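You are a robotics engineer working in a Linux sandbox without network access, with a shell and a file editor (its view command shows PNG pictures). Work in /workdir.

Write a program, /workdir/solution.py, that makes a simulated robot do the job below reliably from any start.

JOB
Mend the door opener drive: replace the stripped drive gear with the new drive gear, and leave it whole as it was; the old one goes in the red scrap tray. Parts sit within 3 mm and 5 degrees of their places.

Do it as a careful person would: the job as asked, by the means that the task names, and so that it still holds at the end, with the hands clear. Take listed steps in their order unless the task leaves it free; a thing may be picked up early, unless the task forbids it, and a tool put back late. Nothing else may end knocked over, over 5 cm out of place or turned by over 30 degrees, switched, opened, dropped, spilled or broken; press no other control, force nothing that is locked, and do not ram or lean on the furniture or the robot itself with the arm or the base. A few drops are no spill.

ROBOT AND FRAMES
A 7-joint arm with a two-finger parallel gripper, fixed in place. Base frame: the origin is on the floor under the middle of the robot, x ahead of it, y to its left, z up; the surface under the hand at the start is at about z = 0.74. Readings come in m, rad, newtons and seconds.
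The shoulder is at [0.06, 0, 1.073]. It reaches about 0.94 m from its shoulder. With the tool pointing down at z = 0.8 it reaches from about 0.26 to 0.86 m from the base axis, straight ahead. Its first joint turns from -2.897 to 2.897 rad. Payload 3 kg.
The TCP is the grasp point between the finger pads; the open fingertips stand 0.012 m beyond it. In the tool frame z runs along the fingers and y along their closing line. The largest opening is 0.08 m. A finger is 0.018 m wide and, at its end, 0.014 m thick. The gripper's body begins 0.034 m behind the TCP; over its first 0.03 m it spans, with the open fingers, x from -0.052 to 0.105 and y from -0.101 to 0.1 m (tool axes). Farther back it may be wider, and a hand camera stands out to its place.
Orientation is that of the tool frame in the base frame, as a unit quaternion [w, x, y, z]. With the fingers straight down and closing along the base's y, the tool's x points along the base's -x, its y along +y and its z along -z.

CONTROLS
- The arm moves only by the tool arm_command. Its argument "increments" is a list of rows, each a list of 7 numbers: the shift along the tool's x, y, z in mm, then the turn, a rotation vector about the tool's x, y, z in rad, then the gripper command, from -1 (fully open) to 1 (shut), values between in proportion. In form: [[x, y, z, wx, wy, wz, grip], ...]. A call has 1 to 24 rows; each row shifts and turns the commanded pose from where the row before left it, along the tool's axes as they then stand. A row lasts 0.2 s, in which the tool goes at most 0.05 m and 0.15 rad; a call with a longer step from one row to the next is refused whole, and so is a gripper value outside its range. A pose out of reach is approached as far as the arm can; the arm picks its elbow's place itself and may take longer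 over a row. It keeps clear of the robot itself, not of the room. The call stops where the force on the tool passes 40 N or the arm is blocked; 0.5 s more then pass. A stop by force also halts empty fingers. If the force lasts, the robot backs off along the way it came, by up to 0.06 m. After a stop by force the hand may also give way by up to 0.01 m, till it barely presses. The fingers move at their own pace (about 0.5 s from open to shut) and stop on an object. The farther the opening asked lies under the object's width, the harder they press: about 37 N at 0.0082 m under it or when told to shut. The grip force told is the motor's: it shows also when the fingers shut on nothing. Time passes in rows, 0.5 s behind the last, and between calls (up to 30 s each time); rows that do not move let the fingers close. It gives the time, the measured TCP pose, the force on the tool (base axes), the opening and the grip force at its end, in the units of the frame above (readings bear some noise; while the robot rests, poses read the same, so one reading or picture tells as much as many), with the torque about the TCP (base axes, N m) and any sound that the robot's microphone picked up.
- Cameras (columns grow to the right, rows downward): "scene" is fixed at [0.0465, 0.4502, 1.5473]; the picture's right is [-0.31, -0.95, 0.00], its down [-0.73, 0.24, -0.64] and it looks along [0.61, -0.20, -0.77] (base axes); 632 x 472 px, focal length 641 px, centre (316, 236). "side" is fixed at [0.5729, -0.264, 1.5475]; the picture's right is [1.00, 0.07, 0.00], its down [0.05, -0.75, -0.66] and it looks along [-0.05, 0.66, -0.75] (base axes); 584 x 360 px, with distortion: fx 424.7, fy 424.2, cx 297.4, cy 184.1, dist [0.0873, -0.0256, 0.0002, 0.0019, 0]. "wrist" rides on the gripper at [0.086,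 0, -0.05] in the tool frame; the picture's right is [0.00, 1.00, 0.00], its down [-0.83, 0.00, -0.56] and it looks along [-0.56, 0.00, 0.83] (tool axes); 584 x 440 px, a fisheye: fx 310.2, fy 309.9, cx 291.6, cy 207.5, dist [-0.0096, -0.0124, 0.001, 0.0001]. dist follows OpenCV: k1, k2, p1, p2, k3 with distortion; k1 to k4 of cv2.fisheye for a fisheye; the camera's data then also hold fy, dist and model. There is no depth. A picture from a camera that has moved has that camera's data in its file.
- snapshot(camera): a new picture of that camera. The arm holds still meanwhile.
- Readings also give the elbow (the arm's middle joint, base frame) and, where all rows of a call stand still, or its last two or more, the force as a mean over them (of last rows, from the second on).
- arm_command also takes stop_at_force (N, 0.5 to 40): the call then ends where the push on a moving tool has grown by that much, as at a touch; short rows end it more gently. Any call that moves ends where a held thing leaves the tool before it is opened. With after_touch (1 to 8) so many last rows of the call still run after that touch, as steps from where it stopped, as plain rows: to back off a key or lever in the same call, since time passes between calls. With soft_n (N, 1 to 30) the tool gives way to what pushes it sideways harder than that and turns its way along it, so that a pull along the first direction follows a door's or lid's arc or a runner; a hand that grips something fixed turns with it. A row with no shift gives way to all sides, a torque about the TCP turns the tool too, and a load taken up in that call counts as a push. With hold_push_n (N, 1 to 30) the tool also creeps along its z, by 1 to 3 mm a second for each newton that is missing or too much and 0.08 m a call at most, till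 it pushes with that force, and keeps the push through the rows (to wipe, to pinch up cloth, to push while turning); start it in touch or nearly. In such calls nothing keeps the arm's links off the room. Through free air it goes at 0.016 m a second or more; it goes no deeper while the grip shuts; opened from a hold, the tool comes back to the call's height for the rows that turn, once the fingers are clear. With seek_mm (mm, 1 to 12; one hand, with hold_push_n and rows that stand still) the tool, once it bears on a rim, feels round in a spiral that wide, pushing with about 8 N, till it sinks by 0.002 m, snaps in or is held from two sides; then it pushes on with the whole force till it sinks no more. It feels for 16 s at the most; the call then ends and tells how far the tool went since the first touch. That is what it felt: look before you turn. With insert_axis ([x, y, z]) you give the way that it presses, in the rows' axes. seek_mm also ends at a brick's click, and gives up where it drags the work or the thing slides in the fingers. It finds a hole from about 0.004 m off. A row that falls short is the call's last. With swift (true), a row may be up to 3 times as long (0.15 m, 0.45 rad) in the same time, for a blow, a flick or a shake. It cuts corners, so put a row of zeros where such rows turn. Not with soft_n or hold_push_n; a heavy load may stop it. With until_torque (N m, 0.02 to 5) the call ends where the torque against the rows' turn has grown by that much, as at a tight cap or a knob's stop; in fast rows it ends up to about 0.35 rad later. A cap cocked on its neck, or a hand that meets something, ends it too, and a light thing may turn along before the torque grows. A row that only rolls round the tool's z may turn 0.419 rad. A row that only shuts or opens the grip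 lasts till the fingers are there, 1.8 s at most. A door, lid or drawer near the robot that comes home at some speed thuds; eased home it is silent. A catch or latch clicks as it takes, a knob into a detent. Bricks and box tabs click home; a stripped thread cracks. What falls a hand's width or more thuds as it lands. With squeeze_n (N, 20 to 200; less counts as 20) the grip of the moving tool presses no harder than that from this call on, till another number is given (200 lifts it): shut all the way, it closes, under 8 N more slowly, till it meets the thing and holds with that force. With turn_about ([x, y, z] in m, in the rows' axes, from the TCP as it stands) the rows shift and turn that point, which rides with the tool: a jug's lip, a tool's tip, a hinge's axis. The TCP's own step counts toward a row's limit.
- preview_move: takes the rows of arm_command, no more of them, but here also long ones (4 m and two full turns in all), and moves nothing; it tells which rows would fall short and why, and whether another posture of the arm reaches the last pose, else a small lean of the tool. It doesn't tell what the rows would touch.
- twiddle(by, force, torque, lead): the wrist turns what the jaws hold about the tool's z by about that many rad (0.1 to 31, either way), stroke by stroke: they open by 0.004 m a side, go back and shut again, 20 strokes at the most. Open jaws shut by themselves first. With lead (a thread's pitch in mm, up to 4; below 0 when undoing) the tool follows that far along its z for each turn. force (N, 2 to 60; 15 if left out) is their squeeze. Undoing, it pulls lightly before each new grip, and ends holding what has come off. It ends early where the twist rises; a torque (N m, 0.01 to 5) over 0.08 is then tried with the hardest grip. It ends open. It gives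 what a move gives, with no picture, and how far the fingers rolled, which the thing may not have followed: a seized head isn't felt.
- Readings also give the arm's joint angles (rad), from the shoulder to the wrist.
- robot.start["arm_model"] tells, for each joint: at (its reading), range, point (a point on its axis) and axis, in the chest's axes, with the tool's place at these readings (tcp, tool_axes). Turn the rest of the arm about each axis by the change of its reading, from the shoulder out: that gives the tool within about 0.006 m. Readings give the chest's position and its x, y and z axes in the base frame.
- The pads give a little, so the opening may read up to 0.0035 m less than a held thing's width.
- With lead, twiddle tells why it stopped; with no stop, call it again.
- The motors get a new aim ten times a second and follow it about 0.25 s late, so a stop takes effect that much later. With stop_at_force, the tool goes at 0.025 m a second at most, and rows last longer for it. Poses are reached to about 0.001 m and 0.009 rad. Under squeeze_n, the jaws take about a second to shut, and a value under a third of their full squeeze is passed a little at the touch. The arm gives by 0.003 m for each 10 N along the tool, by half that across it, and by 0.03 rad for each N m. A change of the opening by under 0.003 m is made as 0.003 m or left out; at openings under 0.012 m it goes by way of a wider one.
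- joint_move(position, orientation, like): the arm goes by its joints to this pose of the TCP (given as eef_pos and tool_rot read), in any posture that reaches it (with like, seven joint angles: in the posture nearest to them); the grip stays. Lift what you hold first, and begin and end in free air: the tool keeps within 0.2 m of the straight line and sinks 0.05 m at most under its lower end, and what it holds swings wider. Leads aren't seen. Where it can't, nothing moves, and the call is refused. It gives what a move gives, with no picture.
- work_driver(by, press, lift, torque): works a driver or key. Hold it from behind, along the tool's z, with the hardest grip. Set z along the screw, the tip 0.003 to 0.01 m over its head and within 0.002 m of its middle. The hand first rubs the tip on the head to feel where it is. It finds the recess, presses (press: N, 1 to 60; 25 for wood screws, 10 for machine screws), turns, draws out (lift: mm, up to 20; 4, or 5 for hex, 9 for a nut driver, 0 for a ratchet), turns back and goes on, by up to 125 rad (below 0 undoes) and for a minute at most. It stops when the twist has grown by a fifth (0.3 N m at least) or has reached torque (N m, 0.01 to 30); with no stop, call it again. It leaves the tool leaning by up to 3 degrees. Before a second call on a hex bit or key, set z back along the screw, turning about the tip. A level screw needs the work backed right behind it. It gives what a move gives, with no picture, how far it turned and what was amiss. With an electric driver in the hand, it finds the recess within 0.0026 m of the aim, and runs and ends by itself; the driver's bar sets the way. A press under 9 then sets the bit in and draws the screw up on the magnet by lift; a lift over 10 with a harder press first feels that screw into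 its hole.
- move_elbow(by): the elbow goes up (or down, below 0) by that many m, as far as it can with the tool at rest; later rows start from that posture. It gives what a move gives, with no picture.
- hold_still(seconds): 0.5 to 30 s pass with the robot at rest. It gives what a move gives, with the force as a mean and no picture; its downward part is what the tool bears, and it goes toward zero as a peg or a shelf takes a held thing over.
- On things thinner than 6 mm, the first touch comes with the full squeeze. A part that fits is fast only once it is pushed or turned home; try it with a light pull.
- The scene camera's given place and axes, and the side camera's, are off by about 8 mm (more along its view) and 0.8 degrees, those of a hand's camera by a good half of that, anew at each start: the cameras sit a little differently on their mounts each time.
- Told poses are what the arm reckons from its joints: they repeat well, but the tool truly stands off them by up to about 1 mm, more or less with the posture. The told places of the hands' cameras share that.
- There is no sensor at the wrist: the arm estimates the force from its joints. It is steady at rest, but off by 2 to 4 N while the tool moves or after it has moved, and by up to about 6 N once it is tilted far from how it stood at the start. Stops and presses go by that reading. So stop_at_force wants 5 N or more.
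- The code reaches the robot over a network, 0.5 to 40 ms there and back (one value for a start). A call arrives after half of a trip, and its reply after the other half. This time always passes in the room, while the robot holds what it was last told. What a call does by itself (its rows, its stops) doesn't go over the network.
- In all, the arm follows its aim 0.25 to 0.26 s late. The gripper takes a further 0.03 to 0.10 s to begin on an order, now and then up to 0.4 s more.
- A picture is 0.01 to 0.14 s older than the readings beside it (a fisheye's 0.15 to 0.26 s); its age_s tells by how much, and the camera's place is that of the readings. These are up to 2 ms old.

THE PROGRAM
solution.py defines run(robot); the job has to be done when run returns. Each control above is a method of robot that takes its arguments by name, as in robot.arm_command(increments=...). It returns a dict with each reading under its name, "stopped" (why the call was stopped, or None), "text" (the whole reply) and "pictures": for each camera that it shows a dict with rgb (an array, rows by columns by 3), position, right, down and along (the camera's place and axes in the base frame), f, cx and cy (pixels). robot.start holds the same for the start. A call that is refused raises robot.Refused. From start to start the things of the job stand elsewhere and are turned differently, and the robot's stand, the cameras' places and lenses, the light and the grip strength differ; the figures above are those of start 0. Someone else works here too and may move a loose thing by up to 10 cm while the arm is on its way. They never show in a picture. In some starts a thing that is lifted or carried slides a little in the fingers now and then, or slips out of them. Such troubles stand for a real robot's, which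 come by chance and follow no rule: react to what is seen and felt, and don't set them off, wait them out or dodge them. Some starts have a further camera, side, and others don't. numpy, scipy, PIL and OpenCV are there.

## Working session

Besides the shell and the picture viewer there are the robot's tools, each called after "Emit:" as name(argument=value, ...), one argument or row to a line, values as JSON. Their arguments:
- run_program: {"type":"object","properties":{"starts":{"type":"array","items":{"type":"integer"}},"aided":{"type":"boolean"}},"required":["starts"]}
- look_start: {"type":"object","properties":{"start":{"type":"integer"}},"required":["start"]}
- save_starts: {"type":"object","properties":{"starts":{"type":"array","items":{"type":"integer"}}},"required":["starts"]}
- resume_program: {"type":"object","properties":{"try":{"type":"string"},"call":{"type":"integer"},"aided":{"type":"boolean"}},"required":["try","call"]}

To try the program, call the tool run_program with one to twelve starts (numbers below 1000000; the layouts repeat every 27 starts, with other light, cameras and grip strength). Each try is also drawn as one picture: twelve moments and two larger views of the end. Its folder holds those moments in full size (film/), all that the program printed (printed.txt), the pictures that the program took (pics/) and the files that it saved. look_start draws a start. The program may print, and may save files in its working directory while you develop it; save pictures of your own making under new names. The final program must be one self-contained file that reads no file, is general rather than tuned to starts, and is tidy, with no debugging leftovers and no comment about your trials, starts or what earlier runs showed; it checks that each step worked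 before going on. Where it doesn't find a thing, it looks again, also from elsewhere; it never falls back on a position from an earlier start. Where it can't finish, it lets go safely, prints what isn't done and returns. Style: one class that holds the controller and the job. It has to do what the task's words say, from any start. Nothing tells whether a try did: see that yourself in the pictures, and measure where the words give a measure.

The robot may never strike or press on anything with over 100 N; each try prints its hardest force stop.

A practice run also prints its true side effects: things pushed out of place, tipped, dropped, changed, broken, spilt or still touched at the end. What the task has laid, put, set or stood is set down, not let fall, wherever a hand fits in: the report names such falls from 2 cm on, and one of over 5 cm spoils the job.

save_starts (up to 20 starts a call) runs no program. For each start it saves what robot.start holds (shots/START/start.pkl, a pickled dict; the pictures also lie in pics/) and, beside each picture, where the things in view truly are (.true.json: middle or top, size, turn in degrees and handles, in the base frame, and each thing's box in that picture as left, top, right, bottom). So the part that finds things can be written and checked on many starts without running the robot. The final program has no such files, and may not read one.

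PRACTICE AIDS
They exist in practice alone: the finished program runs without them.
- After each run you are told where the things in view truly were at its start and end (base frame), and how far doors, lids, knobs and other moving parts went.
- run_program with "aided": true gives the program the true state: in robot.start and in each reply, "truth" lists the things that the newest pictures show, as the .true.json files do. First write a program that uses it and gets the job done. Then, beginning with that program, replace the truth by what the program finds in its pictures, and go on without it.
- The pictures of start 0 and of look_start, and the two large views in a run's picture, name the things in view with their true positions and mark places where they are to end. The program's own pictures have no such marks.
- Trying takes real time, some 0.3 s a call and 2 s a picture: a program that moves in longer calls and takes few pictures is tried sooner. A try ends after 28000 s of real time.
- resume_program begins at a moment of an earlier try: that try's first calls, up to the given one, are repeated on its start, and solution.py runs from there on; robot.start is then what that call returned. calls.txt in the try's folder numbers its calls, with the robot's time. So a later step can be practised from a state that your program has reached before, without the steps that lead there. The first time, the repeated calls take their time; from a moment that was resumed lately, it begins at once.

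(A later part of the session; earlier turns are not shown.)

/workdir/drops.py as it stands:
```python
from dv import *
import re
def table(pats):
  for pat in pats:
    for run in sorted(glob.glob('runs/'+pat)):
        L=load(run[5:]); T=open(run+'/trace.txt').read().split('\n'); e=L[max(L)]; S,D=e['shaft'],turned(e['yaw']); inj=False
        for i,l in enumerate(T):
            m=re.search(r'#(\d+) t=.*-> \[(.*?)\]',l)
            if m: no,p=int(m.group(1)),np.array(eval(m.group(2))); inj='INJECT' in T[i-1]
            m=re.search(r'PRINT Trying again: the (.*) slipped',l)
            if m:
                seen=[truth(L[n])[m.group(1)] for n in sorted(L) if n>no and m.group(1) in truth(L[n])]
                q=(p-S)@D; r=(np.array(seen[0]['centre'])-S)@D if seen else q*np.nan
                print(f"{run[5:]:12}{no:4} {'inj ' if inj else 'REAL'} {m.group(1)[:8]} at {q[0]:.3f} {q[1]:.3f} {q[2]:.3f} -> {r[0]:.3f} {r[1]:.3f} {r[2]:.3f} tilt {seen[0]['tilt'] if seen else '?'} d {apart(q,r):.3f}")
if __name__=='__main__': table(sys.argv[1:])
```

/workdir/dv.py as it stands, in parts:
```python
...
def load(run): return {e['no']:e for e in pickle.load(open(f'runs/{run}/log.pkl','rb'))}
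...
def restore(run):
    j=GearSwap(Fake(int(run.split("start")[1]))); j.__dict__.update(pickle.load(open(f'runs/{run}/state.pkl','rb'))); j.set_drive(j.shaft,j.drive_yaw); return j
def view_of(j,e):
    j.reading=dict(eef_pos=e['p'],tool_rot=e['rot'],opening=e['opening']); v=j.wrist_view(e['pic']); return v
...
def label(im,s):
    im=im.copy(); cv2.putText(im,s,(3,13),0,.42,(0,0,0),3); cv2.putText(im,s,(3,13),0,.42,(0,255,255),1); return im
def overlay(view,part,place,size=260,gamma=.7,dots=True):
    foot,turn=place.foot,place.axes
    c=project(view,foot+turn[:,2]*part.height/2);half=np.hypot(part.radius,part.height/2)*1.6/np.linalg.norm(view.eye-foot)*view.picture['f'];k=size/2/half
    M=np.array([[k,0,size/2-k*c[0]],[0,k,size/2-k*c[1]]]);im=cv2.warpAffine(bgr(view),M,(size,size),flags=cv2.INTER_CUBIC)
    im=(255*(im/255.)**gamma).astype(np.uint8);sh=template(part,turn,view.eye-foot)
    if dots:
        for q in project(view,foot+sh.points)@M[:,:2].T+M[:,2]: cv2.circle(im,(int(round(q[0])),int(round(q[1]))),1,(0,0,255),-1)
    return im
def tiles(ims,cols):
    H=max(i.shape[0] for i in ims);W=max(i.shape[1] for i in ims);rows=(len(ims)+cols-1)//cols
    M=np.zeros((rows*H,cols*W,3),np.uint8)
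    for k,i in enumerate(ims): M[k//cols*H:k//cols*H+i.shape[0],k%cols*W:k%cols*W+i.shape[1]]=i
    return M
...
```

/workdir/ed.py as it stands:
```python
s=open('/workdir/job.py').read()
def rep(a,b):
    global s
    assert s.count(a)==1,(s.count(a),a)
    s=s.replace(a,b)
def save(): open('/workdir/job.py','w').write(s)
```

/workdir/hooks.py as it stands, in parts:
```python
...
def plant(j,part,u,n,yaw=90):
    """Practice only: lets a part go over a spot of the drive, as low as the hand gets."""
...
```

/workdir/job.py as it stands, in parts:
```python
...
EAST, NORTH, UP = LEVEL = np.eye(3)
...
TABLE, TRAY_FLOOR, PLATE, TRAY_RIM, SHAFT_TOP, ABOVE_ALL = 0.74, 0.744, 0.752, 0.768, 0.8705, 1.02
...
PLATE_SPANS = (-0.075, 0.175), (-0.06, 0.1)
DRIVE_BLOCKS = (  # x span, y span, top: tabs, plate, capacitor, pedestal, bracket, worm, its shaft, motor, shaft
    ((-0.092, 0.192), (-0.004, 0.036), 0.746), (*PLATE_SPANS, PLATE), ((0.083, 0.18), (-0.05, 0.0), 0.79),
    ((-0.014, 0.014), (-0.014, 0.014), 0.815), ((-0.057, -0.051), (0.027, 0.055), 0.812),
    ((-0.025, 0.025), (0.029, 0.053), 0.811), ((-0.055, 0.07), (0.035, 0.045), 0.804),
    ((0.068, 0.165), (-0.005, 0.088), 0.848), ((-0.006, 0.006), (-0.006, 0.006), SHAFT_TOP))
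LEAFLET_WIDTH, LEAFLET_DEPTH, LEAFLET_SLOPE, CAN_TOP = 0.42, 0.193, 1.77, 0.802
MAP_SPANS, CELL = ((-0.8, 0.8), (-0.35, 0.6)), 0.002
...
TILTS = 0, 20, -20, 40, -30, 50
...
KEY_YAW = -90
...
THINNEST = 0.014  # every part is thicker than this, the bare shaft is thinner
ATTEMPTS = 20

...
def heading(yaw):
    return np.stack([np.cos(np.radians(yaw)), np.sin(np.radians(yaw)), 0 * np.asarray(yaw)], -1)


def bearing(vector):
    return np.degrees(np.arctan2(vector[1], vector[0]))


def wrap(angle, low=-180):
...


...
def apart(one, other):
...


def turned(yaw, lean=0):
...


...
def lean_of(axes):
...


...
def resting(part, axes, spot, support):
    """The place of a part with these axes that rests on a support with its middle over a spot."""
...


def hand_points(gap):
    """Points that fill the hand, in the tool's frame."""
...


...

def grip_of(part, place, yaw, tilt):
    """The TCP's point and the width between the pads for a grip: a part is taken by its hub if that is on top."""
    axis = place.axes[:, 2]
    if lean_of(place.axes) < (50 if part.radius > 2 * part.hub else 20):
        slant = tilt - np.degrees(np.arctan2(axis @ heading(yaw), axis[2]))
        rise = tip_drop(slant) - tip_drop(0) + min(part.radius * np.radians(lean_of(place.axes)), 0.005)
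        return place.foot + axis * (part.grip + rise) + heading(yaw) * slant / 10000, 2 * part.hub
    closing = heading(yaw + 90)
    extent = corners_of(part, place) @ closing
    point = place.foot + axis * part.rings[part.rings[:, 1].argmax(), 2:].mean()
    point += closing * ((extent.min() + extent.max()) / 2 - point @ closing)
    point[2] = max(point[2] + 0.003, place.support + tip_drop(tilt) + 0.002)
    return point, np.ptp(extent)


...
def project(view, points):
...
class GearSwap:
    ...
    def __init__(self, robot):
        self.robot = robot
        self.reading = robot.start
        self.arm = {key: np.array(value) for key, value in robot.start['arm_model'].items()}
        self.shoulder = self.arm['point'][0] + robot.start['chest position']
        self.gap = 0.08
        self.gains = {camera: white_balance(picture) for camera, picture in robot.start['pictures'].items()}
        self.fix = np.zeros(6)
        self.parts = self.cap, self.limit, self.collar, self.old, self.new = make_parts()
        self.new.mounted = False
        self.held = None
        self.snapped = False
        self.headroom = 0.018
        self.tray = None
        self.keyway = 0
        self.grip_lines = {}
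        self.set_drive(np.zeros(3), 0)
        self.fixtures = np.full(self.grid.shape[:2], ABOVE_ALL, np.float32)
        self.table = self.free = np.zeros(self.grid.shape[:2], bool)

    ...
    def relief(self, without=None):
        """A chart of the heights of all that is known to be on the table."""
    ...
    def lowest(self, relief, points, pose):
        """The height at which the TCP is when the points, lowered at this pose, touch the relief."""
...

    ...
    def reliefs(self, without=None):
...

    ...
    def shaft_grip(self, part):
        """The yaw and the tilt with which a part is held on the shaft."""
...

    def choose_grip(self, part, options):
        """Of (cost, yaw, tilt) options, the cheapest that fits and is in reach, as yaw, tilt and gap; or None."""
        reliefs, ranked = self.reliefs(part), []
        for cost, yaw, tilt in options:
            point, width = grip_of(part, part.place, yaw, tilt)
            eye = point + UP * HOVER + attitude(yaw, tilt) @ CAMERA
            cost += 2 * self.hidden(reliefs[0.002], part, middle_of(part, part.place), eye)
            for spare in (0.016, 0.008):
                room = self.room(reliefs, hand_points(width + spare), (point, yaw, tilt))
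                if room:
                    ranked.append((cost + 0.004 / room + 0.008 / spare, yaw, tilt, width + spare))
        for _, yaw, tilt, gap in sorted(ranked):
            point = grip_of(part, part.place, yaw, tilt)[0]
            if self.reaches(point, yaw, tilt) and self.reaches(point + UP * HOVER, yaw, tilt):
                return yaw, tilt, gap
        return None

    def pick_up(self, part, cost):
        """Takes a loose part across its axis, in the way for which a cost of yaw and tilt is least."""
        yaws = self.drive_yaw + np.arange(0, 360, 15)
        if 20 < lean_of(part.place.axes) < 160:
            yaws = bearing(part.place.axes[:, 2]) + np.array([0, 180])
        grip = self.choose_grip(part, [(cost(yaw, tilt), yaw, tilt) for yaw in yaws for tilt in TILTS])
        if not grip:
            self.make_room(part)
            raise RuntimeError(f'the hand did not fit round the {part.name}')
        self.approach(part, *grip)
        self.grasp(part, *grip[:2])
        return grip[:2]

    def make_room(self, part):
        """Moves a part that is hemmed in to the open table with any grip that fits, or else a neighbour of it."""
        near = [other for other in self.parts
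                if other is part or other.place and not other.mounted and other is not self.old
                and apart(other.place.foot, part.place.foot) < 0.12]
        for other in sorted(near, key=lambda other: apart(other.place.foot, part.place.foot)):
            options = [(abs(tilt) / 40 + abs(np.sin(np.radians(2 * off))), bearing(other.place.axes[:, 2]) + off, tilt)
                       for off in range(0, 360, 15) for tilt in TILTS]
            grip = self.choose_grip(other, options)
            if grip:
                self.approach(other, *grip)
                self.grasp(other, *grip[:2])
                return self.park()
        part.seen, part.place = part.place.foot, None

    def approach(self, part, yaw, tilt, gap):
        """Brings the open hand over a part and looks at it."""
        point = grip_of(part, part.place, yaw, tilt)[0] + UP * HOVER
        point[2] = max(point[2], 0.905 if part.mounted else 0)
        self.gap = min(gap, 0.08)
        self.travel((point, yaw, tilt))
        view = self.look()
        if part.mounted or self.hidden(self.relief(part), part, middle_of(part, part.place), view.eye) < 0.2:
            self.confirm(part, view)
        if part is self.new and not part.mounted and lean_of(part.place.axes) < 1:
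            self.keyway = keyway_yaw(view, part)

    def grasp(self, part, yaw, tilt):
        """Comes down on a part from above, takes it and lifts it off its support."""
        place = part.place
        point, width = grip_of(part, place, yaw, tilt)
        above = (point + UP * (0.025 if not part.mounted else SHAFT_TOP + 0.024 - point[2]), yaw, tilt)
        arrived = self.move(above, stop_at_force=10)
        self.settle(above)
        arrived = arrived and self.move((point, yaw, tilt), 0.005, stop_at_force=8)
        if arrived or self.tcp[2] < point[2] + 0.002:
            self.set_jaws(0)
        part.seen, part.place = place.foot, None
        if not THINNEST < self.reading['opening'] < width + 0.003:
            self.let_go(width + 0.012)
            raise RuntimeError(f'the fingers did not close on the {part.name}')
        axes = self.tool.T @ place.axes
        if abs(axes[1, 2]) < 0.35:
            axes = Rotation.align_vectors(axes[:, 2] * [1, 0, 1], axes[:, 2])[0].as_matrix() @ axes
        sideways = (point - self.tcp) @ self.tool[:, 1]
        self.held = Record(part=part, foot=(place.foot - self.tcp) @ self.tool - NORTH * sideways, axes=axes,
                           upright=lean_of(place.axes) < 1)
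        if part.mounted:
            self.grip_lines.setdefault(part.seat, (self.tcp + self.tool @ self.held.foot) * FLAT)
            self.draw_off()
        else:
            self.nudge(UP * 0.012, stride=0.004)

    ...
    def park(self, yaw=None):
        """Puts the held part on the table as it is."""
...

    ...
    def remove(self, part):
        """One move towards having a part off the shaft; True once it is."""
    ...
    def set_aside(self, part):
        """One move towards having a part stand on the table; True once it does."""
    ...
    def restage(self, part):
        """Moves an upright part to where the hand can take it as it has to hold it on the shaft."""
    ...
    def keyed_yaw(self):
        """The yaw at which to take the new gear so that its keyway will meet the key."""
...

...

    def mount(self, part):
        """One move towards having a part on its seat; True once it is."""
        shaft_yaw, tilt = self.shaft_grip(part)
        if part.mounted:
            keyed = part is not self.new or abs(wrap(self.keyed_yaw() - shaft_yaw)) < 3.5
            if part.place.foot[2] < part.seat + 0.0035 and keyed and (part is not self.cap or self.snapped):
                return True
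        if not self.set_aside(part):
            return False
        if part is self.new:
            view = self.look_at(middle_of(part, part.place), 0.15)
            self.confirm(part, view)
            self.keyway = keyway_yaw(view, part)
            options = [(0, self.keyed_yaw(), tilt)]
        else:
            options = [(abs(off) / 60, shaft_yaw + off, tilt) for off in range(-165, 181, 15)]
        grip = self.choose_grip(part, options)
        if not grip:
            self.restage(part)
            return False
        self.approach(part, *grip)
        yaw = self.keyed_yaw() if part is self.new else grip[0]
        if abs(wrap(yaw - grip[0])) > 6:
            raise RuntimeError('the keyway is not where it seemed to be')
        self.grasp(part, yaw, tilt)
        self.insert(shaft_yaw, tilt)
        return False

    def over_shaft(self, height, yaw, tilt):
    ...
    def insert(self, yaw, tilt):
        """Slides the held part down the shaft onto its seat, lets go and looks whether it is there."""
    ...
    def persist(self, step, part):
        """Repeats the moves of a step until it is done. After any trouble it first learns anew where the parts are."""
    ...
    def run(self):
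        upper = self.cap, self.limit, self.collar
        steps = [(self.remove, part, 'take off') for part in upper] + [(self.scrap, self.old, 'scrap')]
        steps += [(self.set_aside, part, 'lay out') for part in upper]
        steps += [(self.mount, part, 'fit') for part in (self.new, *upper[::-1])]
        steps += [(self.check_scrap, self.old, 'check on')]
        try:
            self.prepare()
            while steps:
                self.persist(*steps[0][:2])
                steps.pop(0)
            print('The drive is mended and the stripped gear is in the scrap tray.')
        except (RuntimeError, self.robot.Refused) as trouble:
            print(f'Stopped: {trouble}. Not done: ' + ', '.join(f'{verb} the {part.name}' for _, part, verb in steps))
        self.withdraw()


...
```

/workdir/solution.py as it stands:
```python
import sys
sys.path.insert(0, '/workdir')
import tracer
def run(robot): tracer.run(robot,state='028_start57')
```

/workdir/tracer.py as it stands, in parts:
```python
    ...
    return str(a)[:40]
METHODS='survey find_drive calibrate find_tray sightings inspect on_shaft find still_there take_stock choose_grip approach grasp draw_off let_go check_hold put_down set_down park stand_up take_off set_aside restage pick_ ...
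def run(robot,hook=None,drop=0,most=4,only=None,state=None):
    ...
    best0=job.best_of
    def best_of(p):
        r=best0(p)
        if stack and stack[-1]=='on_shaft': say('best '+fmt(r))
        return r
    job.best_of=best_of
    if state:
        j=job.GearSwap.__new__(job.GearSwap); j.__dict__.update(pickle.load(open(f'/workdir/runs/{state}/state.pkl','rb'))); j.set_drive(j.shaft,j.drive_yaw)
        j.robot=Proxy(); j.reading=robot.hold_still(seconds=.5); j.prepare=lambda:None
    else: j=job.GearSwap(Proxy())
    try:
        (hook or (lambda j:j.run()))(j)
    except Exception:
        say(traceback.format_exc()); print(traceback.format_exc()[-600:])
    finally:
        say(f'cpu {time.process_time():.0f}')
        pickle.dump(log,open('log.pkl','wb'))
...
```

```bash
cd /workdir; grep -n "PRINT\|< inspect\|< loosen\|< identify(.*view.*view\|make_room\|< choose" runs/028_start58/trace.txt | cut -c1-150 | head -40; echo; grep -n "PRINT\|< inspect\|< loosen\|make_room\|< choose" runs/028_start44/trace.txt | cut -c1-150 | head -40
```

```text
145:        < loosen = P([0.3876 0.4236 0.7408] lean 0 brg 0 sup 0.741 sc 0.69) [1.2s]
146:      < inspect = True [2.6s]
176:  PRINT Trying again: the retainer cap slipped out of the fingers.
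203:        < loosen = P([0.4578 0.4819 0.7662] lean 77 brg -7 sup 0.755 sc 0.50) [1.2s]
204:      < inspect = True [2.5s]
316:  PRINT Trying again: the stripped drive gear slipped out of the fingers.
351:        < loosen = P([0.4397 0.3654 0.7403] lean 0 brg 0 sup 0.740 sc 0.57) [1.3s]
352:      < inspect = True [2.6s]
397:      < choose_grip = (359.8, 0, 0.044)
408:  PRINT Trying again: the stripped drive gear is not where it was.
443:        < loosen = P([0.4792 0.3122 0.7403] lean 0 brg 0 sup 0.740 sc 0.58) [1.2s]
444:      < inspect = True [2.4s]
489:      < choose_grip = (314.8, 0, 0.044)
538:        > make_room(retainer cap)
541:          < choose_grip = (0, 0, 0.044)
575:  PRINT Trying again: the hand did not fit round the retainer cap.
613:        > make_room(retainer cap)
616:          < choose_grip = (0, 0, 0.044)
650:  PRINT Trying again: the hand did not fit round the retainer cap.
688:        > make_room(retainer cap)
691:          < choose_grip = (0, 0, 0.044)
724:  PRINT Trying again: the hand did not fit round the retainer cap.
762:        > make_room(retainer cap)
765:          < choose_grip = (0, 0, 0.044)
800:  PRINT Trying again: the hand did not fit round the retainer cap.
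838:        > make_room(retainer cap)
841:          < choose_grip = (0, 0, 0.044)
876:  PRINT Trying again: the hand did not fit round the retainer cap.
914:        > make_room(retainer cap)
917:          < choose_grip = (0, 0, 0.044)
950:  PRINT Trying again: the hand did not fit round the retainer cap.
988:        > make_room(retainer cap)
991:          < choose_grip = (0, 0, 0.044)
1024:  PRINT Trying again: the hand did not fit round the retainer cap.
1062:        > make_room(retainer cap)
1065:          < choose_grip = (0, 0, 0.044)
1099:  PRINT Trying again: the hand did not fit round the retainer cap.
1137:        > make_room(retainer cap)
1140:          < choose_grip = (0, 0, 0.044)
1175:  PRINT Trying again: the hand did not fit round the retainer cap.

144:        < loosen = P([0.2949 0.5522 0.7403] lean 0 brg 0 sup 0.740 sc 0.73) [1.3s]
145:      < inspect = True [2.8s]
211:  PRINT Trying again: the limit gear slipped out of the fingers.
246:        < loosen = P([0.3936 0.446  0.7533] lean 0 brg 0 sup 0.753 sc 0.48) [1.2s]
247:      < inspect = True [2.5s]
296:  PRINT Trying again: the shaft collar slipped out of the fingers.
325:        < loosen = P([0.4525 0.4759 0.7631] lean 93 brg 167 sup 0.752 sc 0.76)
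326:      < inspect = True [2.2s]
411:        < choose_grip = (344.8, 0, 0.036)
449:        > make_room(shaft collar)
452:          < choose_grip = (330, 0, 0.036)
483:  PRINT Trying again: the hand did not fit round the shaft collar.
521:        > make_room(shaft collar)
526:  PRINT Trying again: the hand did not fit round the shaft collar.
557:        < loosen = P([0.4371 0.4794 0.7624] lean 87 brg -13 sup 0.752 sc 0.78) [1.0s]
558:      < inspect = True [2.2s]
588:        > make_room(shaft collar)
593:  PRINT Trying again: the hand did not fit round the shaft collar.
626:        < loosen = P([0.4365 0.4794 0.7635] lean 90 brg -11 sup 0.753 sc 0.78) [1.1s]
627:      < inspect = True [2.3s]
657:        > make_room(shaft collar)
662:  PRINT Trying again: the hand did not fit round the shaft collar.
695:        < loosen = P([0.437  0.4792 0.7629] lean 87 brg -13 sup 0.752 sc 0.77) [1.1s]
696:      < inspect = True [2.3s]
726:        > make_room(shaft collar)
731:  PRINT Trying again: the hand did not fit round the shaft collar.
766:        < loosen = P([0.437  0.4792 0.763 ] lean 87 brg -13 sup 0.752 sc 0.76) [1.1s]
767:      < inspect = True [2.5s]
797:        > make_room(shaft collar)
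802:  PRINT Trying again: the hand did not fit round the shaft collar.
835:        < loosen = P([0.4368 0.4792 0.7634] lean 87 brg -13 sup 0.753 sc 0.79) [1.2s]
836:      < inspect = True [2.6s]
866:        > make_room(shaft collar)
871:  PRINT Trying again: the hand did not fit round the shaft collar.
904:        < loosen = P([0.4367 0.4789 0.7635] lean 87 brg -13 sup 0.753 sc 0.77) [1.1s]
905:      < inspect = True [2.4s]
935:        > make_room(shaft collar)
940:  PRINT Trying again: the hand did not fit round the shaft collar.
971:        < loosen = P([0.4524 0.4757 0.7646] lean 93 brg 167 sup 0.753 sc 0.79) [1.0s]
972:      < inspect = True [2.3s]
```

View /workdir/runs/028_start58/film.png

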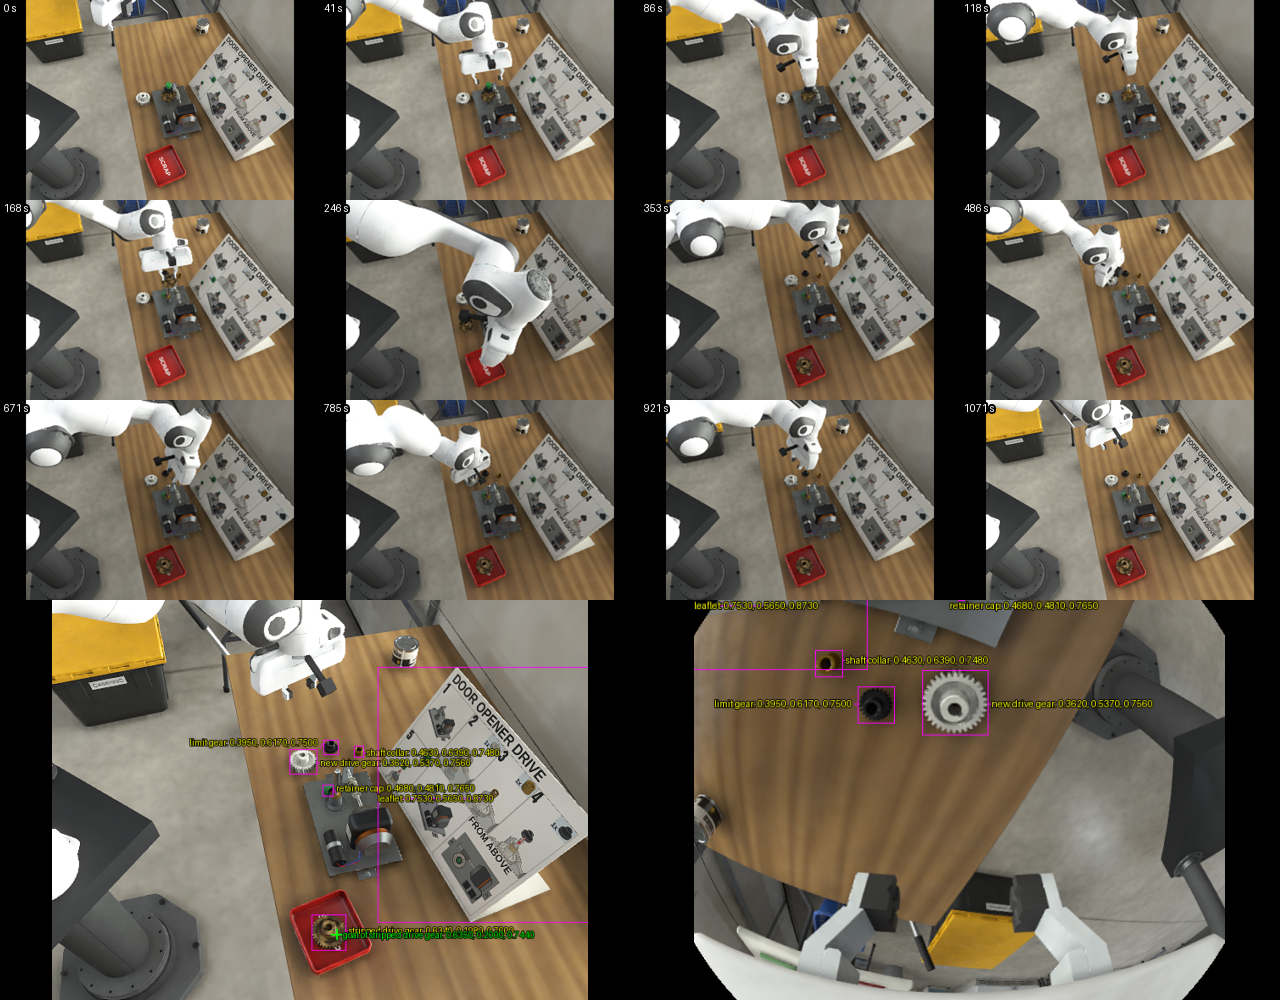

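```bash
cd /workdir; cat > o40.py <<'E'
from dv import *
ims=[]
for run,name in (('028_start58','retainer cap'),('028_start44','shaft collar')):
    j=restore(run); j.held=None; L=load(run); k=0
    for n in sorted(L,reverse=True):
        e=L[n]; v=view_of(j,e); c=j.shaft+j.drive@[-.02,0,.77]; px=project(v,c); d=np.linalg.norm(c-v.eye)
        if d<.2 and abs(px[0]-290)<150 and abs(px[1]-200)<110 and k<2:
            k+=1; big=Record(**{**vars(j.old),'radius':.045})
            im=overlay(v,big,Record(foot=c-UP*.0165,axes=LEVEL),600,dots=False,gamma=.6); ims.append(label(im,f'{run} {n}'))
cv2.imwrite('v/a.png',tiles(ims,2))
E
python o40.py
```

```text
(no output)
```

View /workdir/v/a.png

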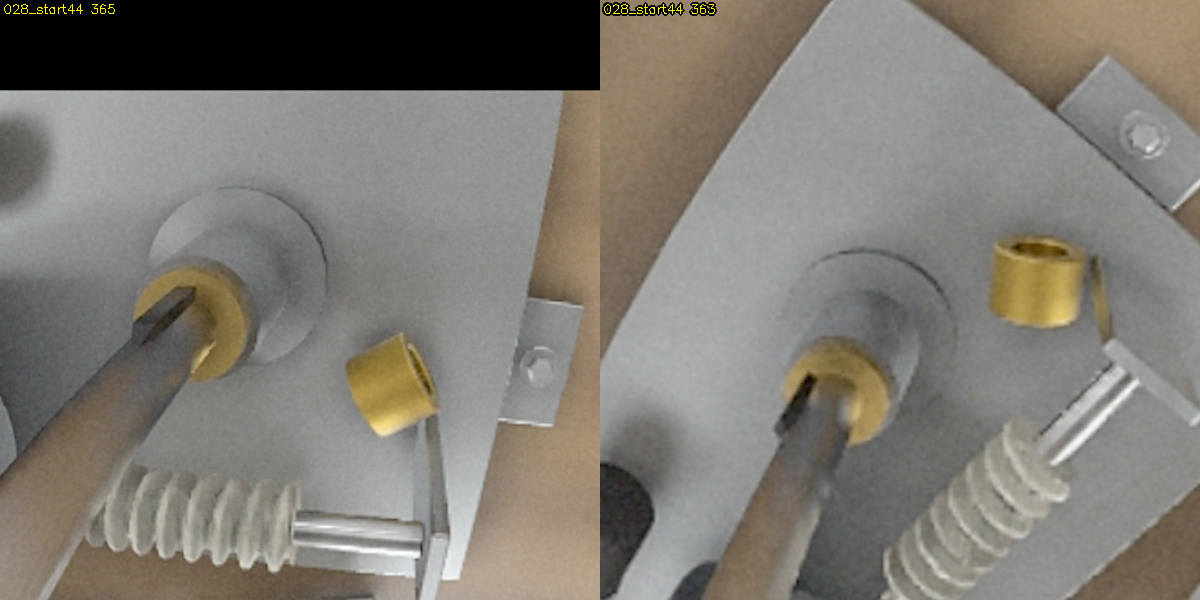

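```bash
cd /workdir; python drops.py '01[5-9]*' '02[0-8]*' 2>&1 | cut -c1-170 | awk '{print}' | tail -130; ls runs | cut -c1-3 | sort | uniq -c | tr '\n' ' '
```

```text
015_start11   34 inj  retainer at 0.000 -0.000 0.895 -> 0.000 0.001 0.870 tilt 0 d 0.001
015_start11   46 inj  retainer at -0.000 -0.001 0.891 -> -0.001 -0.000 0.870 tilt 0 d 0.001
015_start11   79 inj  shaft co at -0.000 0.000 0.853 -> 0.000 0.001 0.831 tilt 0 d 0.000
015_start12  113 inj  shaft co at -0.000 0.000 0.907 -> -0.001 0.001 0.831 tilt 0 d 0.000
015_start12  145 inj  retainer at -0.001 -0.002 0.904 -> -0.042 0.012 0.760 tilt 0 d 0.043
015_start13  126 inj  new driv at -0.016 0.001 0.920 -> 1.606 -0.316 0.021 tilt 137 d 1.653
015_start14   59 inj  shaft co at -0.099 0.013 0.853 -> -0.185 0.009 0.748 tilt 180 d 0.086
015_start14   94 inj  new driv at -0.069 -0.021 0.890 -> -0.095 -0.071 0.756 tilt 180 d 0.057
015_start14  123 inj  new driv at -0.275 0.031 0.813 -> -0.335 -0.013 0.761 tilt 137 d 0.075
015_start16   51 inj  limit ge at -0.000 -0.000 0.880 -> -0.000 0.000 0.849 tilt 0 d 0.000
015_start19   48 inj  limit ge at -0.213 0.043 0.801 -> -0.185 0.069 0.750 tilt 180 d 0.039
015_start19  112 inj  stripped at 0.248 -0.092 0.836 -> 0.196 -0.116 0.756 tilt 0 d 0.057
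015_start19  142 inj  stripped at 0.277 -0.081 0.834 -> 0.275 -0.093 0.760 tilt 0 d 0.012
Traceback (most recent call last):
  File "/workdir/drops.py", line 15, in <module>
    if __name__=='__main__': table(sys.argv[1:])
                             ~~~~~^^^^^^^^^^^^^^
  File "/workdir/drops.py", line 6, in table
    L=load(run[5:]); T=open(run+'/trace.txt').read().split('\n'); e=L[max(L)]; S,D=e['shaft'],turned(e['yaw']); inj=False
  File "/workdir/dv.py", line 7, in load
    def load(run): return {e['no']:e for e in pickle.load(open(f'runs/{run}/log.pkl','rb'))}
                                                          ~~~~^^^^^^^^^^^^^^^^^^^^^^^^^^^^
FileNotFoundError: [Errno 2] No such file or directory: 'runs/018_start100/log.pkl'
      1 003       1 004       1 005       1 006       1 007       1 008      12 009       1 010       1 011       1 012       6 013       6 014       8 015       8 017       4 018       8 019       2 023       1 024       8 025       8 026      12 027       8 028       1 029       1 030 
```

```bash
cd /workdir; python drops.py '017*' '019*' '023*' '024*' '028*' 2>&1 | cut -c1-170
```

```text
019_start27   37 inj  retainer at -0.176 0.017 0.795 -> -0.169 0.007 0.752 tilt 90 d 0.012
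019_start27  100 inj  stripped at 0.005 -0.023 0.922 -> 0.086 -0.486 0.062 tilt 0 d 0.470
019_start28   91 inj  new driv at -0.266 0.069 0.809 -> -0.251 0.083 0.756 tilt 0 d 0.021
019_start28  143 inj  shaft co at -0.132 0.002 0.838 -> -0.168 0.002 0.748 tilt 0 d 0.036
019_start28  157 inj  shaft co at -0.060 -0.000 0.875 -> 0.001 -0.000 0.898 tilt 180 d 0.061
019_start28  188 inj  limit ge at -0.022 -0.008 0.911 -> -0.113 -0.046 0.750 tilt 0 d 0.099
019_start28  231 inj  retainer at -0.050 0.009 0.893 -> -0.057 0.018 0.760 tilt 0 d 0.012
019_start30   36 REAL retainer at -0.137 0.026 0.831 -> -0.129 -0.030 0.748 tilt 180 d 0.057
019_start30   87 inj  limit ge at -0.152 0.030 0.807 -> -0.122 0.033 0.750 tilt 0 d 0.030
019_start30  101 inj  shaft co at -0.042 0.007 0.901 -> -0.115 0.004 0.748 tilt 0 d 0.073
019_start30  153 inj  new driv at -0.148 0.012 0.813 -> -0.157 0.020 0.756 tilt 0 d 0.012
019_start30  233 inj  limit ge at -0.166 0.012 0.813 -> -0.161 0.018 0.750 tilt 0 d 0.008
019_start30  264 inj  retainer at -0.285 0.005 0.792 -> -0.297 0.049 0.748 tilt 180 d 0.046
019_start31   63 inj  shaft co at -0.128 -0.061 0.796 -> -0.115 -0.064 0.751 tilt 90 d 0.014
019_start31  112 inj  stripped at 0.227 -0.104 0.839 -> 0.058 -0.113 0.756 tilt 0 d 0.169
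019_start31  145 inj  new driv at -0.267 -0.036 0.809 -> -0.238 -0.046 0.756 tilt 0 d 0.031
019_start33   79 inj  stripped at 0.037 -0.100 0.866 -> -0.117 -0.372 0.021 tilt 138 d 0.312
019_start34   36 inj  retainer at -0.103 0.119 0.805 -> -0.150 0.108 0.748 tilt 180 d 0.047
019_start34  104 inj  limit ge at -0.044 0.050 0.868 -> -0.072 0.141 0.750 tilt 0 d 0.095
019_start34  119 inj  shaft co at -0.025 -0.004 0.907 -> 0.000 -0.001 0.831 tilt 0 d 0.025
019_start34  144 inj  stripped at 0.070 -0.107 0.861 -> 0.044 -0.113 0.756 tilt 0 d 0.027
019_start36   39 inj  retainer at -0.159 -0.014 0.794 -> -0.126 -0.031 0.748 tilt 180 d 0.038
019_start36   68 inj  retainer at -0.336 0.080 0.795 -> -0.317 0.088 0.752 tilt 90 d 0.021
019_start36   96 inj  limit ge at -0.000 -0.000 0.878 -> 0.001 -0.001 0.849 tilt 0 d 0.001
019_start36  133 inj  stripped at 0.015 -0.046 0.920 -> 0.047 -0.082 0.764 tilt 14 d 0.048
019_start36  221 inj  new driv at -0.043 0.011 0.920 -> -0.326 -0.127 0.756 tilt 0 d 0.315
019_start36  648 REAL retainer at -0.212 0.047 0.796 -> nan nan nan tilt ? d nan
028_start43   63 inj  shaft co at -0.011 -0.004 0.905 -> -0.001 -0.001 0.831 tilt 0 d 0.011
028_start43   79 inj  shaft co at -0.131 -0.043 0.822 -> -0.089 -0.014 0.748 tilt 180 d 0.051
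028_start43  100 inj  stripped at 0.230 -0.097 0.838 -> 0.221 -0.110 0.756 tilt 0 d 0.016
028_start44   53 inj  limit ge at -0.076 -0.012 0.855 -> -0.057 -0.034 0.762 tilt 0 d 0.030
028_start44   74 inj  shaft co at -0.064 -0.023 0.855 -> -0.043 0.022 0.763 tilt 90 d 0.049
028_start46   66 inj  shaft co at -0.023 -0.008 0.905 -> 0.778 0.526 0.011 tilt 90 d 0.963
028_start55   65 inj  shaft co at -0.000 -0.000 0.882 -> -0.001 -0.001 0.831 tilt 0 d 0.001
028_start55  116 inj  new driv at -0.305 0.040 0.811 -> -0.286 0.054 0.756 tilt 0 d 0.024
028_start55  154 inj  new driv at -0.004 -0.001 0.924 -> -1.214 -0.646 0.016 tilt 0 d 1.371
028_start56   80 inj  stripped at 0.249 -0.082 0.836 -> 0.257 -0.122 0.772 tilt 34 d 0.041
028_start57   81 inj  stripped at 0.018 -0.055 0.906 -> -0.130 -0.045 0.771 tilt 90 d 0.148
028_start57  120 inj  stripped at -0.330 0.010 0.815 -> -0.451 -0.044 0.756 tilt 0 d 0.133
028_start57  179 inj  new driv at -0.065 -0.023 0.874 -> -0.092 -0.022 0.764 tilt 15 d 0.028
028_start58   40 inj  retainer at -0.035 -0.012 0.900 -> -0.030 -0.009 0.765 tilt 111 d 0.007
028_start58   85 inj  stripped at 0.037 -0.100 0.876 -> 0.032 -0.110 0.756 tilt 0 d 0.011
028_start59   80 inj  shaft co at 0.000 -0.000 0.877 -> -0.001 -0.000 0.831 tilt 0 d 0.001
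028_start59  109 inj  stripped at 0.289 -0.070 0.838 -> 0.275 -0.081 0.760 tilt 0 d 0.018
028_start59  133 REAL stripped at 0.278 -0.081 0.818 -> 0.276 -0.082 0.760 tilt 0 d 0.002
028_start59  174 inj  new driv at -0.050 -0.017 0.922 -> -0.106 -0.007 0.763 tilt 11 d 0.057
```

```bash
cd /workdir; cat > o41.py <<'E'
from dv import *
import itertools
j=restore('028_start44'); j.held=None
for p in j.parts: p.place=None
x,y=np.moveaxis(j.layout,-1,0); r=np.hypot(x,y)
near=(abs(x)<.016)&(abs(y)<.016); j.fixtures[near]=PLATE; j.fixtures[r<.0135]=.791; j.fixtures[r<.009]=.825; j.fixtures[r<.0065]=SHAFT_TOP
rng=np.random.default_rng(0)
def feas(part,place,reliefs,sh,lifts):
    n=0
    for off in range(0,360,15):
        yaw=bearing(place.axes[:,2])+off+(j.drive_yaw if lean_of(place.axes)<1 else 0)
        for tilt in TILTS:
            pt,w=grip_of(part,place,yaw,tilt); P=hand_points(w+.008)
            for s in sh:
                q=pt+heading(yaw)*s; lo=j.lowest(reliefs,P,(q,yaw,tilt))
                n+= lo<=q[2]+.0005+max(lifts)
    return n
cases=[(-.042,.012,0,0),(-.057,.018,0,0),(-.043,.022,90,212),(-.030,-.009,90,38)]
for gear in (0,1):
    j.new.place=resting(j.new,j.drive,j.shaft,.79) if gear else None
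    rel=j.reliefs()[.002]; raw=j.relief()
    def row(u,n,lean,b):
        place=resting(j.collar,turned(b+j.drive_yaw,lean),j.shaft+j.drive@[u,n,0],PLATE)
        return [feas(j.collar,place,rel,sh,l) for sh,l in (((0,),(0,)),((0,),(.006,)),((-.007,0,.007),(0,)),((-.007,0,.007),(.006,)),((-.007,0,.007),(.011,)))]
    for c in cases: print(gear,c,row(*c))
    R=[]
    while len(R)<70:
        u,n=rng.uniform(-.07,.03),rng.uniform(-.055,.03)
        if np.hypot(u,n)<.024 or (abs(u+.054)<.013 and n>.018): continue
        R.append(row(u,n,rng.choice([0,90]),rng.uniform(0,360)))
    print('share',(np.array(R)>0).mean(0))
E
time python o41.py
```

```text
0 (-0.042, 0.012, 0, 0) [np.int64(0), np.int64(0), np.int64(3), np.int64(3), np.int64(3)]
0 (-0.057, 0.018, 0, 0) [np.int64(7), np.int64(9), np.int64(26), np.int64(28), np.int64(30)]
0 (-0.043, 0.022, 90, 212) [np.int64(0), np.int64(0), np.int64(0), np.int64(0), np.int64(0)]
0 (-0.03, -0.009, 90, 38) [np.int64(0), np.int64(0), np.int64(4), np.int64(4), np.int64(5)]
share [0.6    0.6    0.6571 0.6714 0.6714]
1 (-0.042, 0.012, 0, 0) [np.int64(0), np.int64(0), np.int64(0), np.int64(0), np.int64(0)]
1 (-0.057, 0.018, 0, 0) [np.int64(0), np.int64(0), np.int64(5), np.int64(5), np.int64(7)]
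1 (-0.043, 0.022, 90, 212) [np.int64(0), np.int64(0), np.int64(0), np.int64(0), np.int64(0)]
1 (-0.03, -0.009, 90, 38) [np.int64(0), np.int64(0), np.int64(0), np.int64(0), np.int64(0)]
share [0.4857 0.4857 0.5857 0.5857 0.5857]
real	1m15.815s
user	1m12.209s
sys	0m0.176s
```

```bash
cd /workdir; cat > e.py <<'E'
from ed import *
rep('''    ((-0.014, 0.014), (-0.014, 0.014), 0.815), ((-0.057, -0.051), (0.027, 0.055), 0.812),
    ((-0.025, 0.025), (0.029, 0.053), 0.811), ((-0.055, 0.07), (0.035, 0.045), 0.804),
    ((0.068, 0.165), (-0.005, 0.088), 0.848), ((-0.006, 0.006), (-0.006, 0.006), SHAFT_TOP))
''','''    ((-0.013, 0.013), (-0.009, 0.009), 0.792), ((-0.009, 0.009), (-0.013, 0.013), 0.815),
    ((-0.057, -0.051), (0.027, 0.055), 0.812), ((-0.025, 0.025), (0.029, 0.053), 0.811),
    ((-0.055, 0.07), (0.035, 0.045), 0.804), ((0.068, 0.165), (-0.005, 0.088), 0.848),
    ((-0.006, 0.006), (-0.006, 0.006), SHAFT_TOP))
''')
rep('tabs, plate, capacitor, pedestal, bracket, worm, its shaft, motor, shaft','tabs, plate, capacitor, pedestal, key, bracket, worm, axle, motor, shaft')
rep('''def grip_of(part, place, yaw, tilt):
    """The TCP's point and the width between the pads for a grip: a part is taken by its hub if that is on top."""
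''','''def grip_of(part, place, yaw, tilt, shift=0):
    """The TCP's point and the width between the pads for a grip, which may be shifted off the pads' middle.
    A part is taken by its hub if that is on top."""
''')
rep("+ heading(yaw) * slant / 10000, 2 * part.hub","+ heading(yaw) * (slant / 10000 + shift), 2 * part.hub")
rep("    return point, np.ptp(extent)","    return point + heading(yaw) * shift, np.ptp(extent)")
rep("def choose_grip(self, part, options):","def choose_grip(self, part, options, shift=0):")
rep("            point, width = grip_of(part, part.place, yaw, tilt)\n","            point, width = grip_of(part, part.place, yaw, tilt, shift)\n")
rep("            point = grip_of(part, part.place, yaw, tilt)[0]\n","            point = grip_of(part, part.place, yaw, tilt, shift)[0]\n")
rep("def grasp(self, part, yaw, tilt):","def grasp(self, part, yaw, tilt, shift=0):")
rep("point, width = grip_of(part, place, yaw, tilt)","point, width = grip_of(part, place, yaw, tilt, shift)")
a=s.index("    def make_room"); b=s.index("    def approach")
rep(s[a:b],'''    def make_room(self, part):
        """Moves a part that is hemmed in to the open table with any grip that fits, or else a neighbour of it."""
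        spot = part.place.foot
        near = [other for other in self.parts
                if other is part or other.place and other is not self.old and apart(other.place.foot, spot) < 0.11]
        self.free[apart(self.grid, spot) < 0.09] = False
        for other in sorted(near, key=lambda other: (other.mounted, apart(other.place.foot, spot))):
            if other.mounted:
                return self.remove(other)
            options = [(abs(tilt) / 40 + abs(np.sin(np.radians(2 * off))), bearing(other.place.axes[:, 2]) + off, tilt)
                       for off in range(0, 360, 15) for tilt in TILTS]
            for shift in (0, -0.007, 0.007):
                grip = self.choose_grip(other, options, shift)
                if grip:
                    self.approach(other, *grip)
                    self.grasp(other, *grip[:2], shift)
                    return self.park()
        part.seen, part.place = spot, None

''')
rep('''    def mount(self, part):
        """One move towards having a part on its seat; True once it is."""
        shaft_yaw, tilt = self.shaft_grip(part)
        if part.mounted:
            keyed = part is not self.new or abs(wrap(self.keyed_yaw() - shaft_yaw)) < 3.5
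            if part.place.foot[2] < part.seat + 0.0035 and keyed and (part is not self.cap or self.snapped):
                return True
        if not self.set_aside(part):
            return False
        if part is self.new:
''','''    def seated(self, part):
        """Whether a part is down on its seat: the new gear on its key, and the cap snapped in."""
        return (part.mounted and part.place.foot[2] < part.seat + 0.0035 and (part is not self.cap or self.snapped)
                and (part is not self.new or abs(wrap(self.keyway - KEY_YAW - self.drive_yaw)) < 3.5))

    def mount(self, part):
        """One move towards having a part on its seat, after those that belong under it; True once it is."""
        if self.seated(part):
            return True
        missing = next(other for other in self.stack if not self.seated(other))
        if self.set_aside(part) and self.set_aside(missing):
            self.put_on(missing)
        return False

    def put_on(self, part):
        """Takes a standing part onto the shaft, or first to where the hand can take it in the way that this needs."""
        shaft_yaw, tilt = self.shaft_grip(part)
        if part is self.new:
''')
rep('''        if not grip:
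            self.restage(part)
            return False
''','''        if not grip:
            return self.restage(part)
''')
rep('''        self.insert(shaft_yaw, tilt)
        return False
''','''        self.insert(shaft_yaw, tilt)
''')
rep('''        self.new.mounted = False
''','''        self.stack = self.new, self.collar, self.limit, self.cap
        self.new.mounted = False
''')
rep("for part in (self.new, *upper[::-1])]","for part in self.stack]")
rep("ATTEMPTS = 20","ATTEMPTS = 25")
save()
E
python e.py; sed -i "s/j.robot=Proxy(); /j.stack=j.new,j.collar,j.limit,j.cap; j.robot=Proxy(); /; s/scrap tray_pose mount/scrap tray_pose put_on mount/" tracer.py; awk 'length>120' job.py
```

```text
(no output)
```

```bash
cd /workdir; sed -i 's/028_start57/028_start58/' solution.py; tail -n1 runs/030_start57/calls.txt; head -c 600 runs/030_start57/calls.txt
```

```text
309 642.4 s arm_command
1 4.5 s arm_command
2 4.5 s snapshot
3 6.6 s arm_command
4 6.6 s snapshot
5 10.4 s arm_command
6 10.4 s snapshot
7 15.8 s arm_command
8 15.8 s snapshot
9 18.2 s arm_command
10 18.2 s snapshot
11 23.0 s arm_command
12 23.1 s snapshot
13 27.9 s arm_command
14 27.9 s snapshot
15 33.4 s arm_command
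16 35.3 s arm_command
17 35.3 s snapshot
18 38.4 s arm_command
19 38.4 s snapshot
20 40.5 s arm_command
21 40.5 s snapshot
22 45.2 s arm_command
23 45.2 s snapshot
24 47.3 s arm_command
25 47.3 s snapshot
26 51.0 s arm_command
27 60.0 s arm_command
28 60.0 s snapshot
29 65.0 s arm_command
30 65.0 s snap
```

Emit:
resume_program(
  try="028_start58",
  call=563,
  aided=true,
)

```text
start 58: the program ran to its end; ended at 1313 s after 128 calls; force stops 0; side effects: none; picture: runs/031_start58/film.png
truly, at the start (base frame, m): new drive gear middle [0.388, 0.424, 0.756], turned -67.0 degrees; limit gear middle [0.495, 0.467, 0.849], turned -45.0 degrees; retainer cap middle [0.495, 0.467, 0.869], turned -45.0 degrees; stripped drive gear middle [0.495, 0.467, 0.806], turned -135.0 degrees; red scrap tray top [0.635, 0.2, 0.744], turned -35.0 degrees
truly, at the end (base frame, m): new drive gear middle [0.495, 0.467, 0.806], turned -137.0 degrees; shaft collar middle [0.495, 0.466, 0.831], turned -46.0 degrees; limit gear middle [0.495, 0.466, 0.849], turned -45.0 degrees; retainer cap middle [0.495, 0.467, 0.869], turned -33.0 degrees; stripped drive gear middle [0.634, 0.198, 0.76], turned -122.0 degrees; red scrap tray top [0.635, 0.2, 0.744], turned -35.0 degrees; scrap tray middle [0.635, 0.2, 0.754], turned -35.0 degrees; leaflet middle [0.753, 0.565, 0.873], turned -38.0 degrees
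The drive is mended and the stripped gear is in the scrap tr
```

```bash
cd /workdir; grep -n "PRINT\|make_room\|< choose\|> grasp\|stopped in" runs/031_start58/trace.txt | cut -c1-190 | head -20; cat >> hooks.py <<'E'
def pocket(plan):
    def hook(j):
        for k,spot in plan:
            part=j.parts[k]; plant(j,part,*spot)
            try:
                for p in j.stack: j.persist(j.mount,p)
            except RuntimeError as e: job.print('FAILED '+str(e)); return
    return hook
E
cat > solution.py <<'E'
import sys
sys.path.insert(0, '/workdir')
import tracer, hooks
def run(robot): tracer.run(robot,hooks.pocket([(0,(-.044,.008)),(0,(-.035,-.03))]),state='030_start57')
E
```

```text
32:        > make_room(retainer cap)
36:          < choose_grip = (172.6, 50, 0.039)
45:          > grasp(retainer cap, 172.6, 50, 0.007)
57:                #14 t=1105 arm 13r {'stop_at_force': 6} -> [0.3988, 0.6969, 0.759] F[2.3, -0.2, 1.2] o0.0219 stopped in row 11: the force on the tool changed by as much as was asked; the 
82:  PRINT Trying again: the hand did not fit round the retainer cap.
120:        < choose_grip = (160, 50, 0.039)
128:        > grasp(retainer cap, 160, 50)
142:          #40 t=1158 arm 13r {'stop_at_force': 6} -> [0.3449, 0.7151, 0.7544] F[0.2, 1.2, 1.4] o0.0221 stopped in row 12: the force on the tool changed by as much as was asked; the comma
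195:      < choose_grip = (470, 40, 0.044)
205:      > grasp(new drive gear, 473, 40)
223:        #63 t=1206 arm 7r {'stop_at_force': 7} -> [0.4927, 0.4688, 0.8234] F[1.7, -0.5, 2.1] o0.0264 stopped in row 7: the force on the tool changed by as much as was asked; the commande
248:      < choose_grip = (404.8, 0, 0.037)
256:      > grasp(shaft collar, 404.8, 0)
276:        #84 t=1243 arm 20r {'stop_at_force': 7} -> [0.4956, 0.4667, 0.8404] F[0.4, 1.3, 3.5] o0.0207 stopped in row 20: the force on the tool changed by as much as was asked; the command
299:      < choose_grip = (404.8, 0, 0.036)
307:      > grasp(limit gear, 404.8, 0)
321:        #99 t=1270 arm 15r {'stop_at_force': 7} -> [0.4952, 0.4664, 0.8602] F[0.6, -1.4, 2.5] o0.0201 stopped in row 15: the force on the tool changed by as much as was asked; the comman
344:      < choose_grip = (404.8, 0, 0.039)
352:      > grasp(retainer cap, 404.8, 0)
366:        #114 t=1296 arm 7r {'stop_at_force': 7} -> [0.4951, 0.4664, 0.8758] F[0.6, 0.3, 0.7] o0.0221 stopped in row 7: the force on the tool changed by as much as was asked; the commande
```

Emit:
resume_program(
  try="030_start57",
  call=309,
  aided=true,
)

```text
start 57: the program ran to its end; ended at 1017 s after 145 calls; force stops 0; side effects: none; picture: runs/032_start57/film.png
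truly, at the start (base frame, m): new drive gear middle [0.493, 0.526, 0.756], turned 101.0 degrees; limit gear middle [0.672, 0.431, 0.849], turned -45.0 degrees; retainer cap middle [0.672, 0.431, 0.869], turned -45.0 degrees; stripped drive gear middle [0.672, 0.431, 0.806], turned -135.0 degrees; red scrap tray top [0.798, 0.185, 0.744], turned -42.0 degrees
truly, at the end (base frame, m): new drive gear middle [0.672, 0.431, 0.806], turned -138.0 degrees; shaft collar middle [0.671, 0.432, 0.831], turned -45.0 degrees; limit gear middle [0.672, 0.431, 0.849], turned -45.0 degrees; retainer cap middle [0.638, 0.483, 0.764], turned 36.0 degrees; stripped drive gear middle [0.797, 0.185, 0.76], turned -14.0 degrees; red scrap tray top [0.798, 0.185, 0.744], turned -42.0 degrees; scrap tray middle [0.798, 0.185, 0.754], turned -42.0 degrees
FAILED the new drive gear is lost
```

```bash
cd /workdir; grep -n "PRINT\|make_room\|< choose\|> grasp\|< inspect\|> find\|> remove\|best\|fit P\|> set_down\|on_shaft" runs/032_start57/trace.txt | cut -c1-170 | head -70
```

```text
7:      fit P([0.6728 0.4321 0.8587] lean 0 brg 0 sup 0.859 sc 0.88)
9:  > grasp(retainer cap, 404.8, 0)
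23:PRINT Trying planted retainer cap -0.044 0.008
26:    > find(retainer cap)
54:      < inspect = True [3.3s]
58:      > remove(new drive gear)
65:              fit P([0.6709 0.4308 0.7899] lean 0 brg 0 sup 0.791 sc -0.06)
72:  PRINT Trying again: the new drive gear is not where it was.
74:    > find(new drive gear)
76:      > on_shaft(new drive gear)
80:        best P([0.6711 0.4308 0.791 ] lean 0 brg 0 sup 0.792 sc 0.09)
81:      < on_shaft = False
116:      < inspect = False [3.8s]
151:      < inspect = False [4.1s]
169:      < inspect = False [4.2s]
204:      < inspect = False [3.7s]
222:      < inspect = False [4.5s]
257:      < inspect = False [3.5s]
275:      < inspect = False [3.8s]
308:      < inspect = False [3.8s]
343:      < inspect = False [4.1s]
362:      < inspect = False [3.7s]
398:      < inspect = False [3.8s]
450:      < inspect = False [3.7s]
468:      < inspect = False [3.6s]
503:      < inspect = False [3.7s]
522:      < inspect = False [3.7s]
549:      < inspect = False [4.2s]
582:      < inspect = False [4.1s]
615:      < inspect = False [3.3s]
650:      < inspect = False [4.2s]
669:      < inspect = False [3.6s]
698:PRINT FAILED the new drive gear is lost
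```

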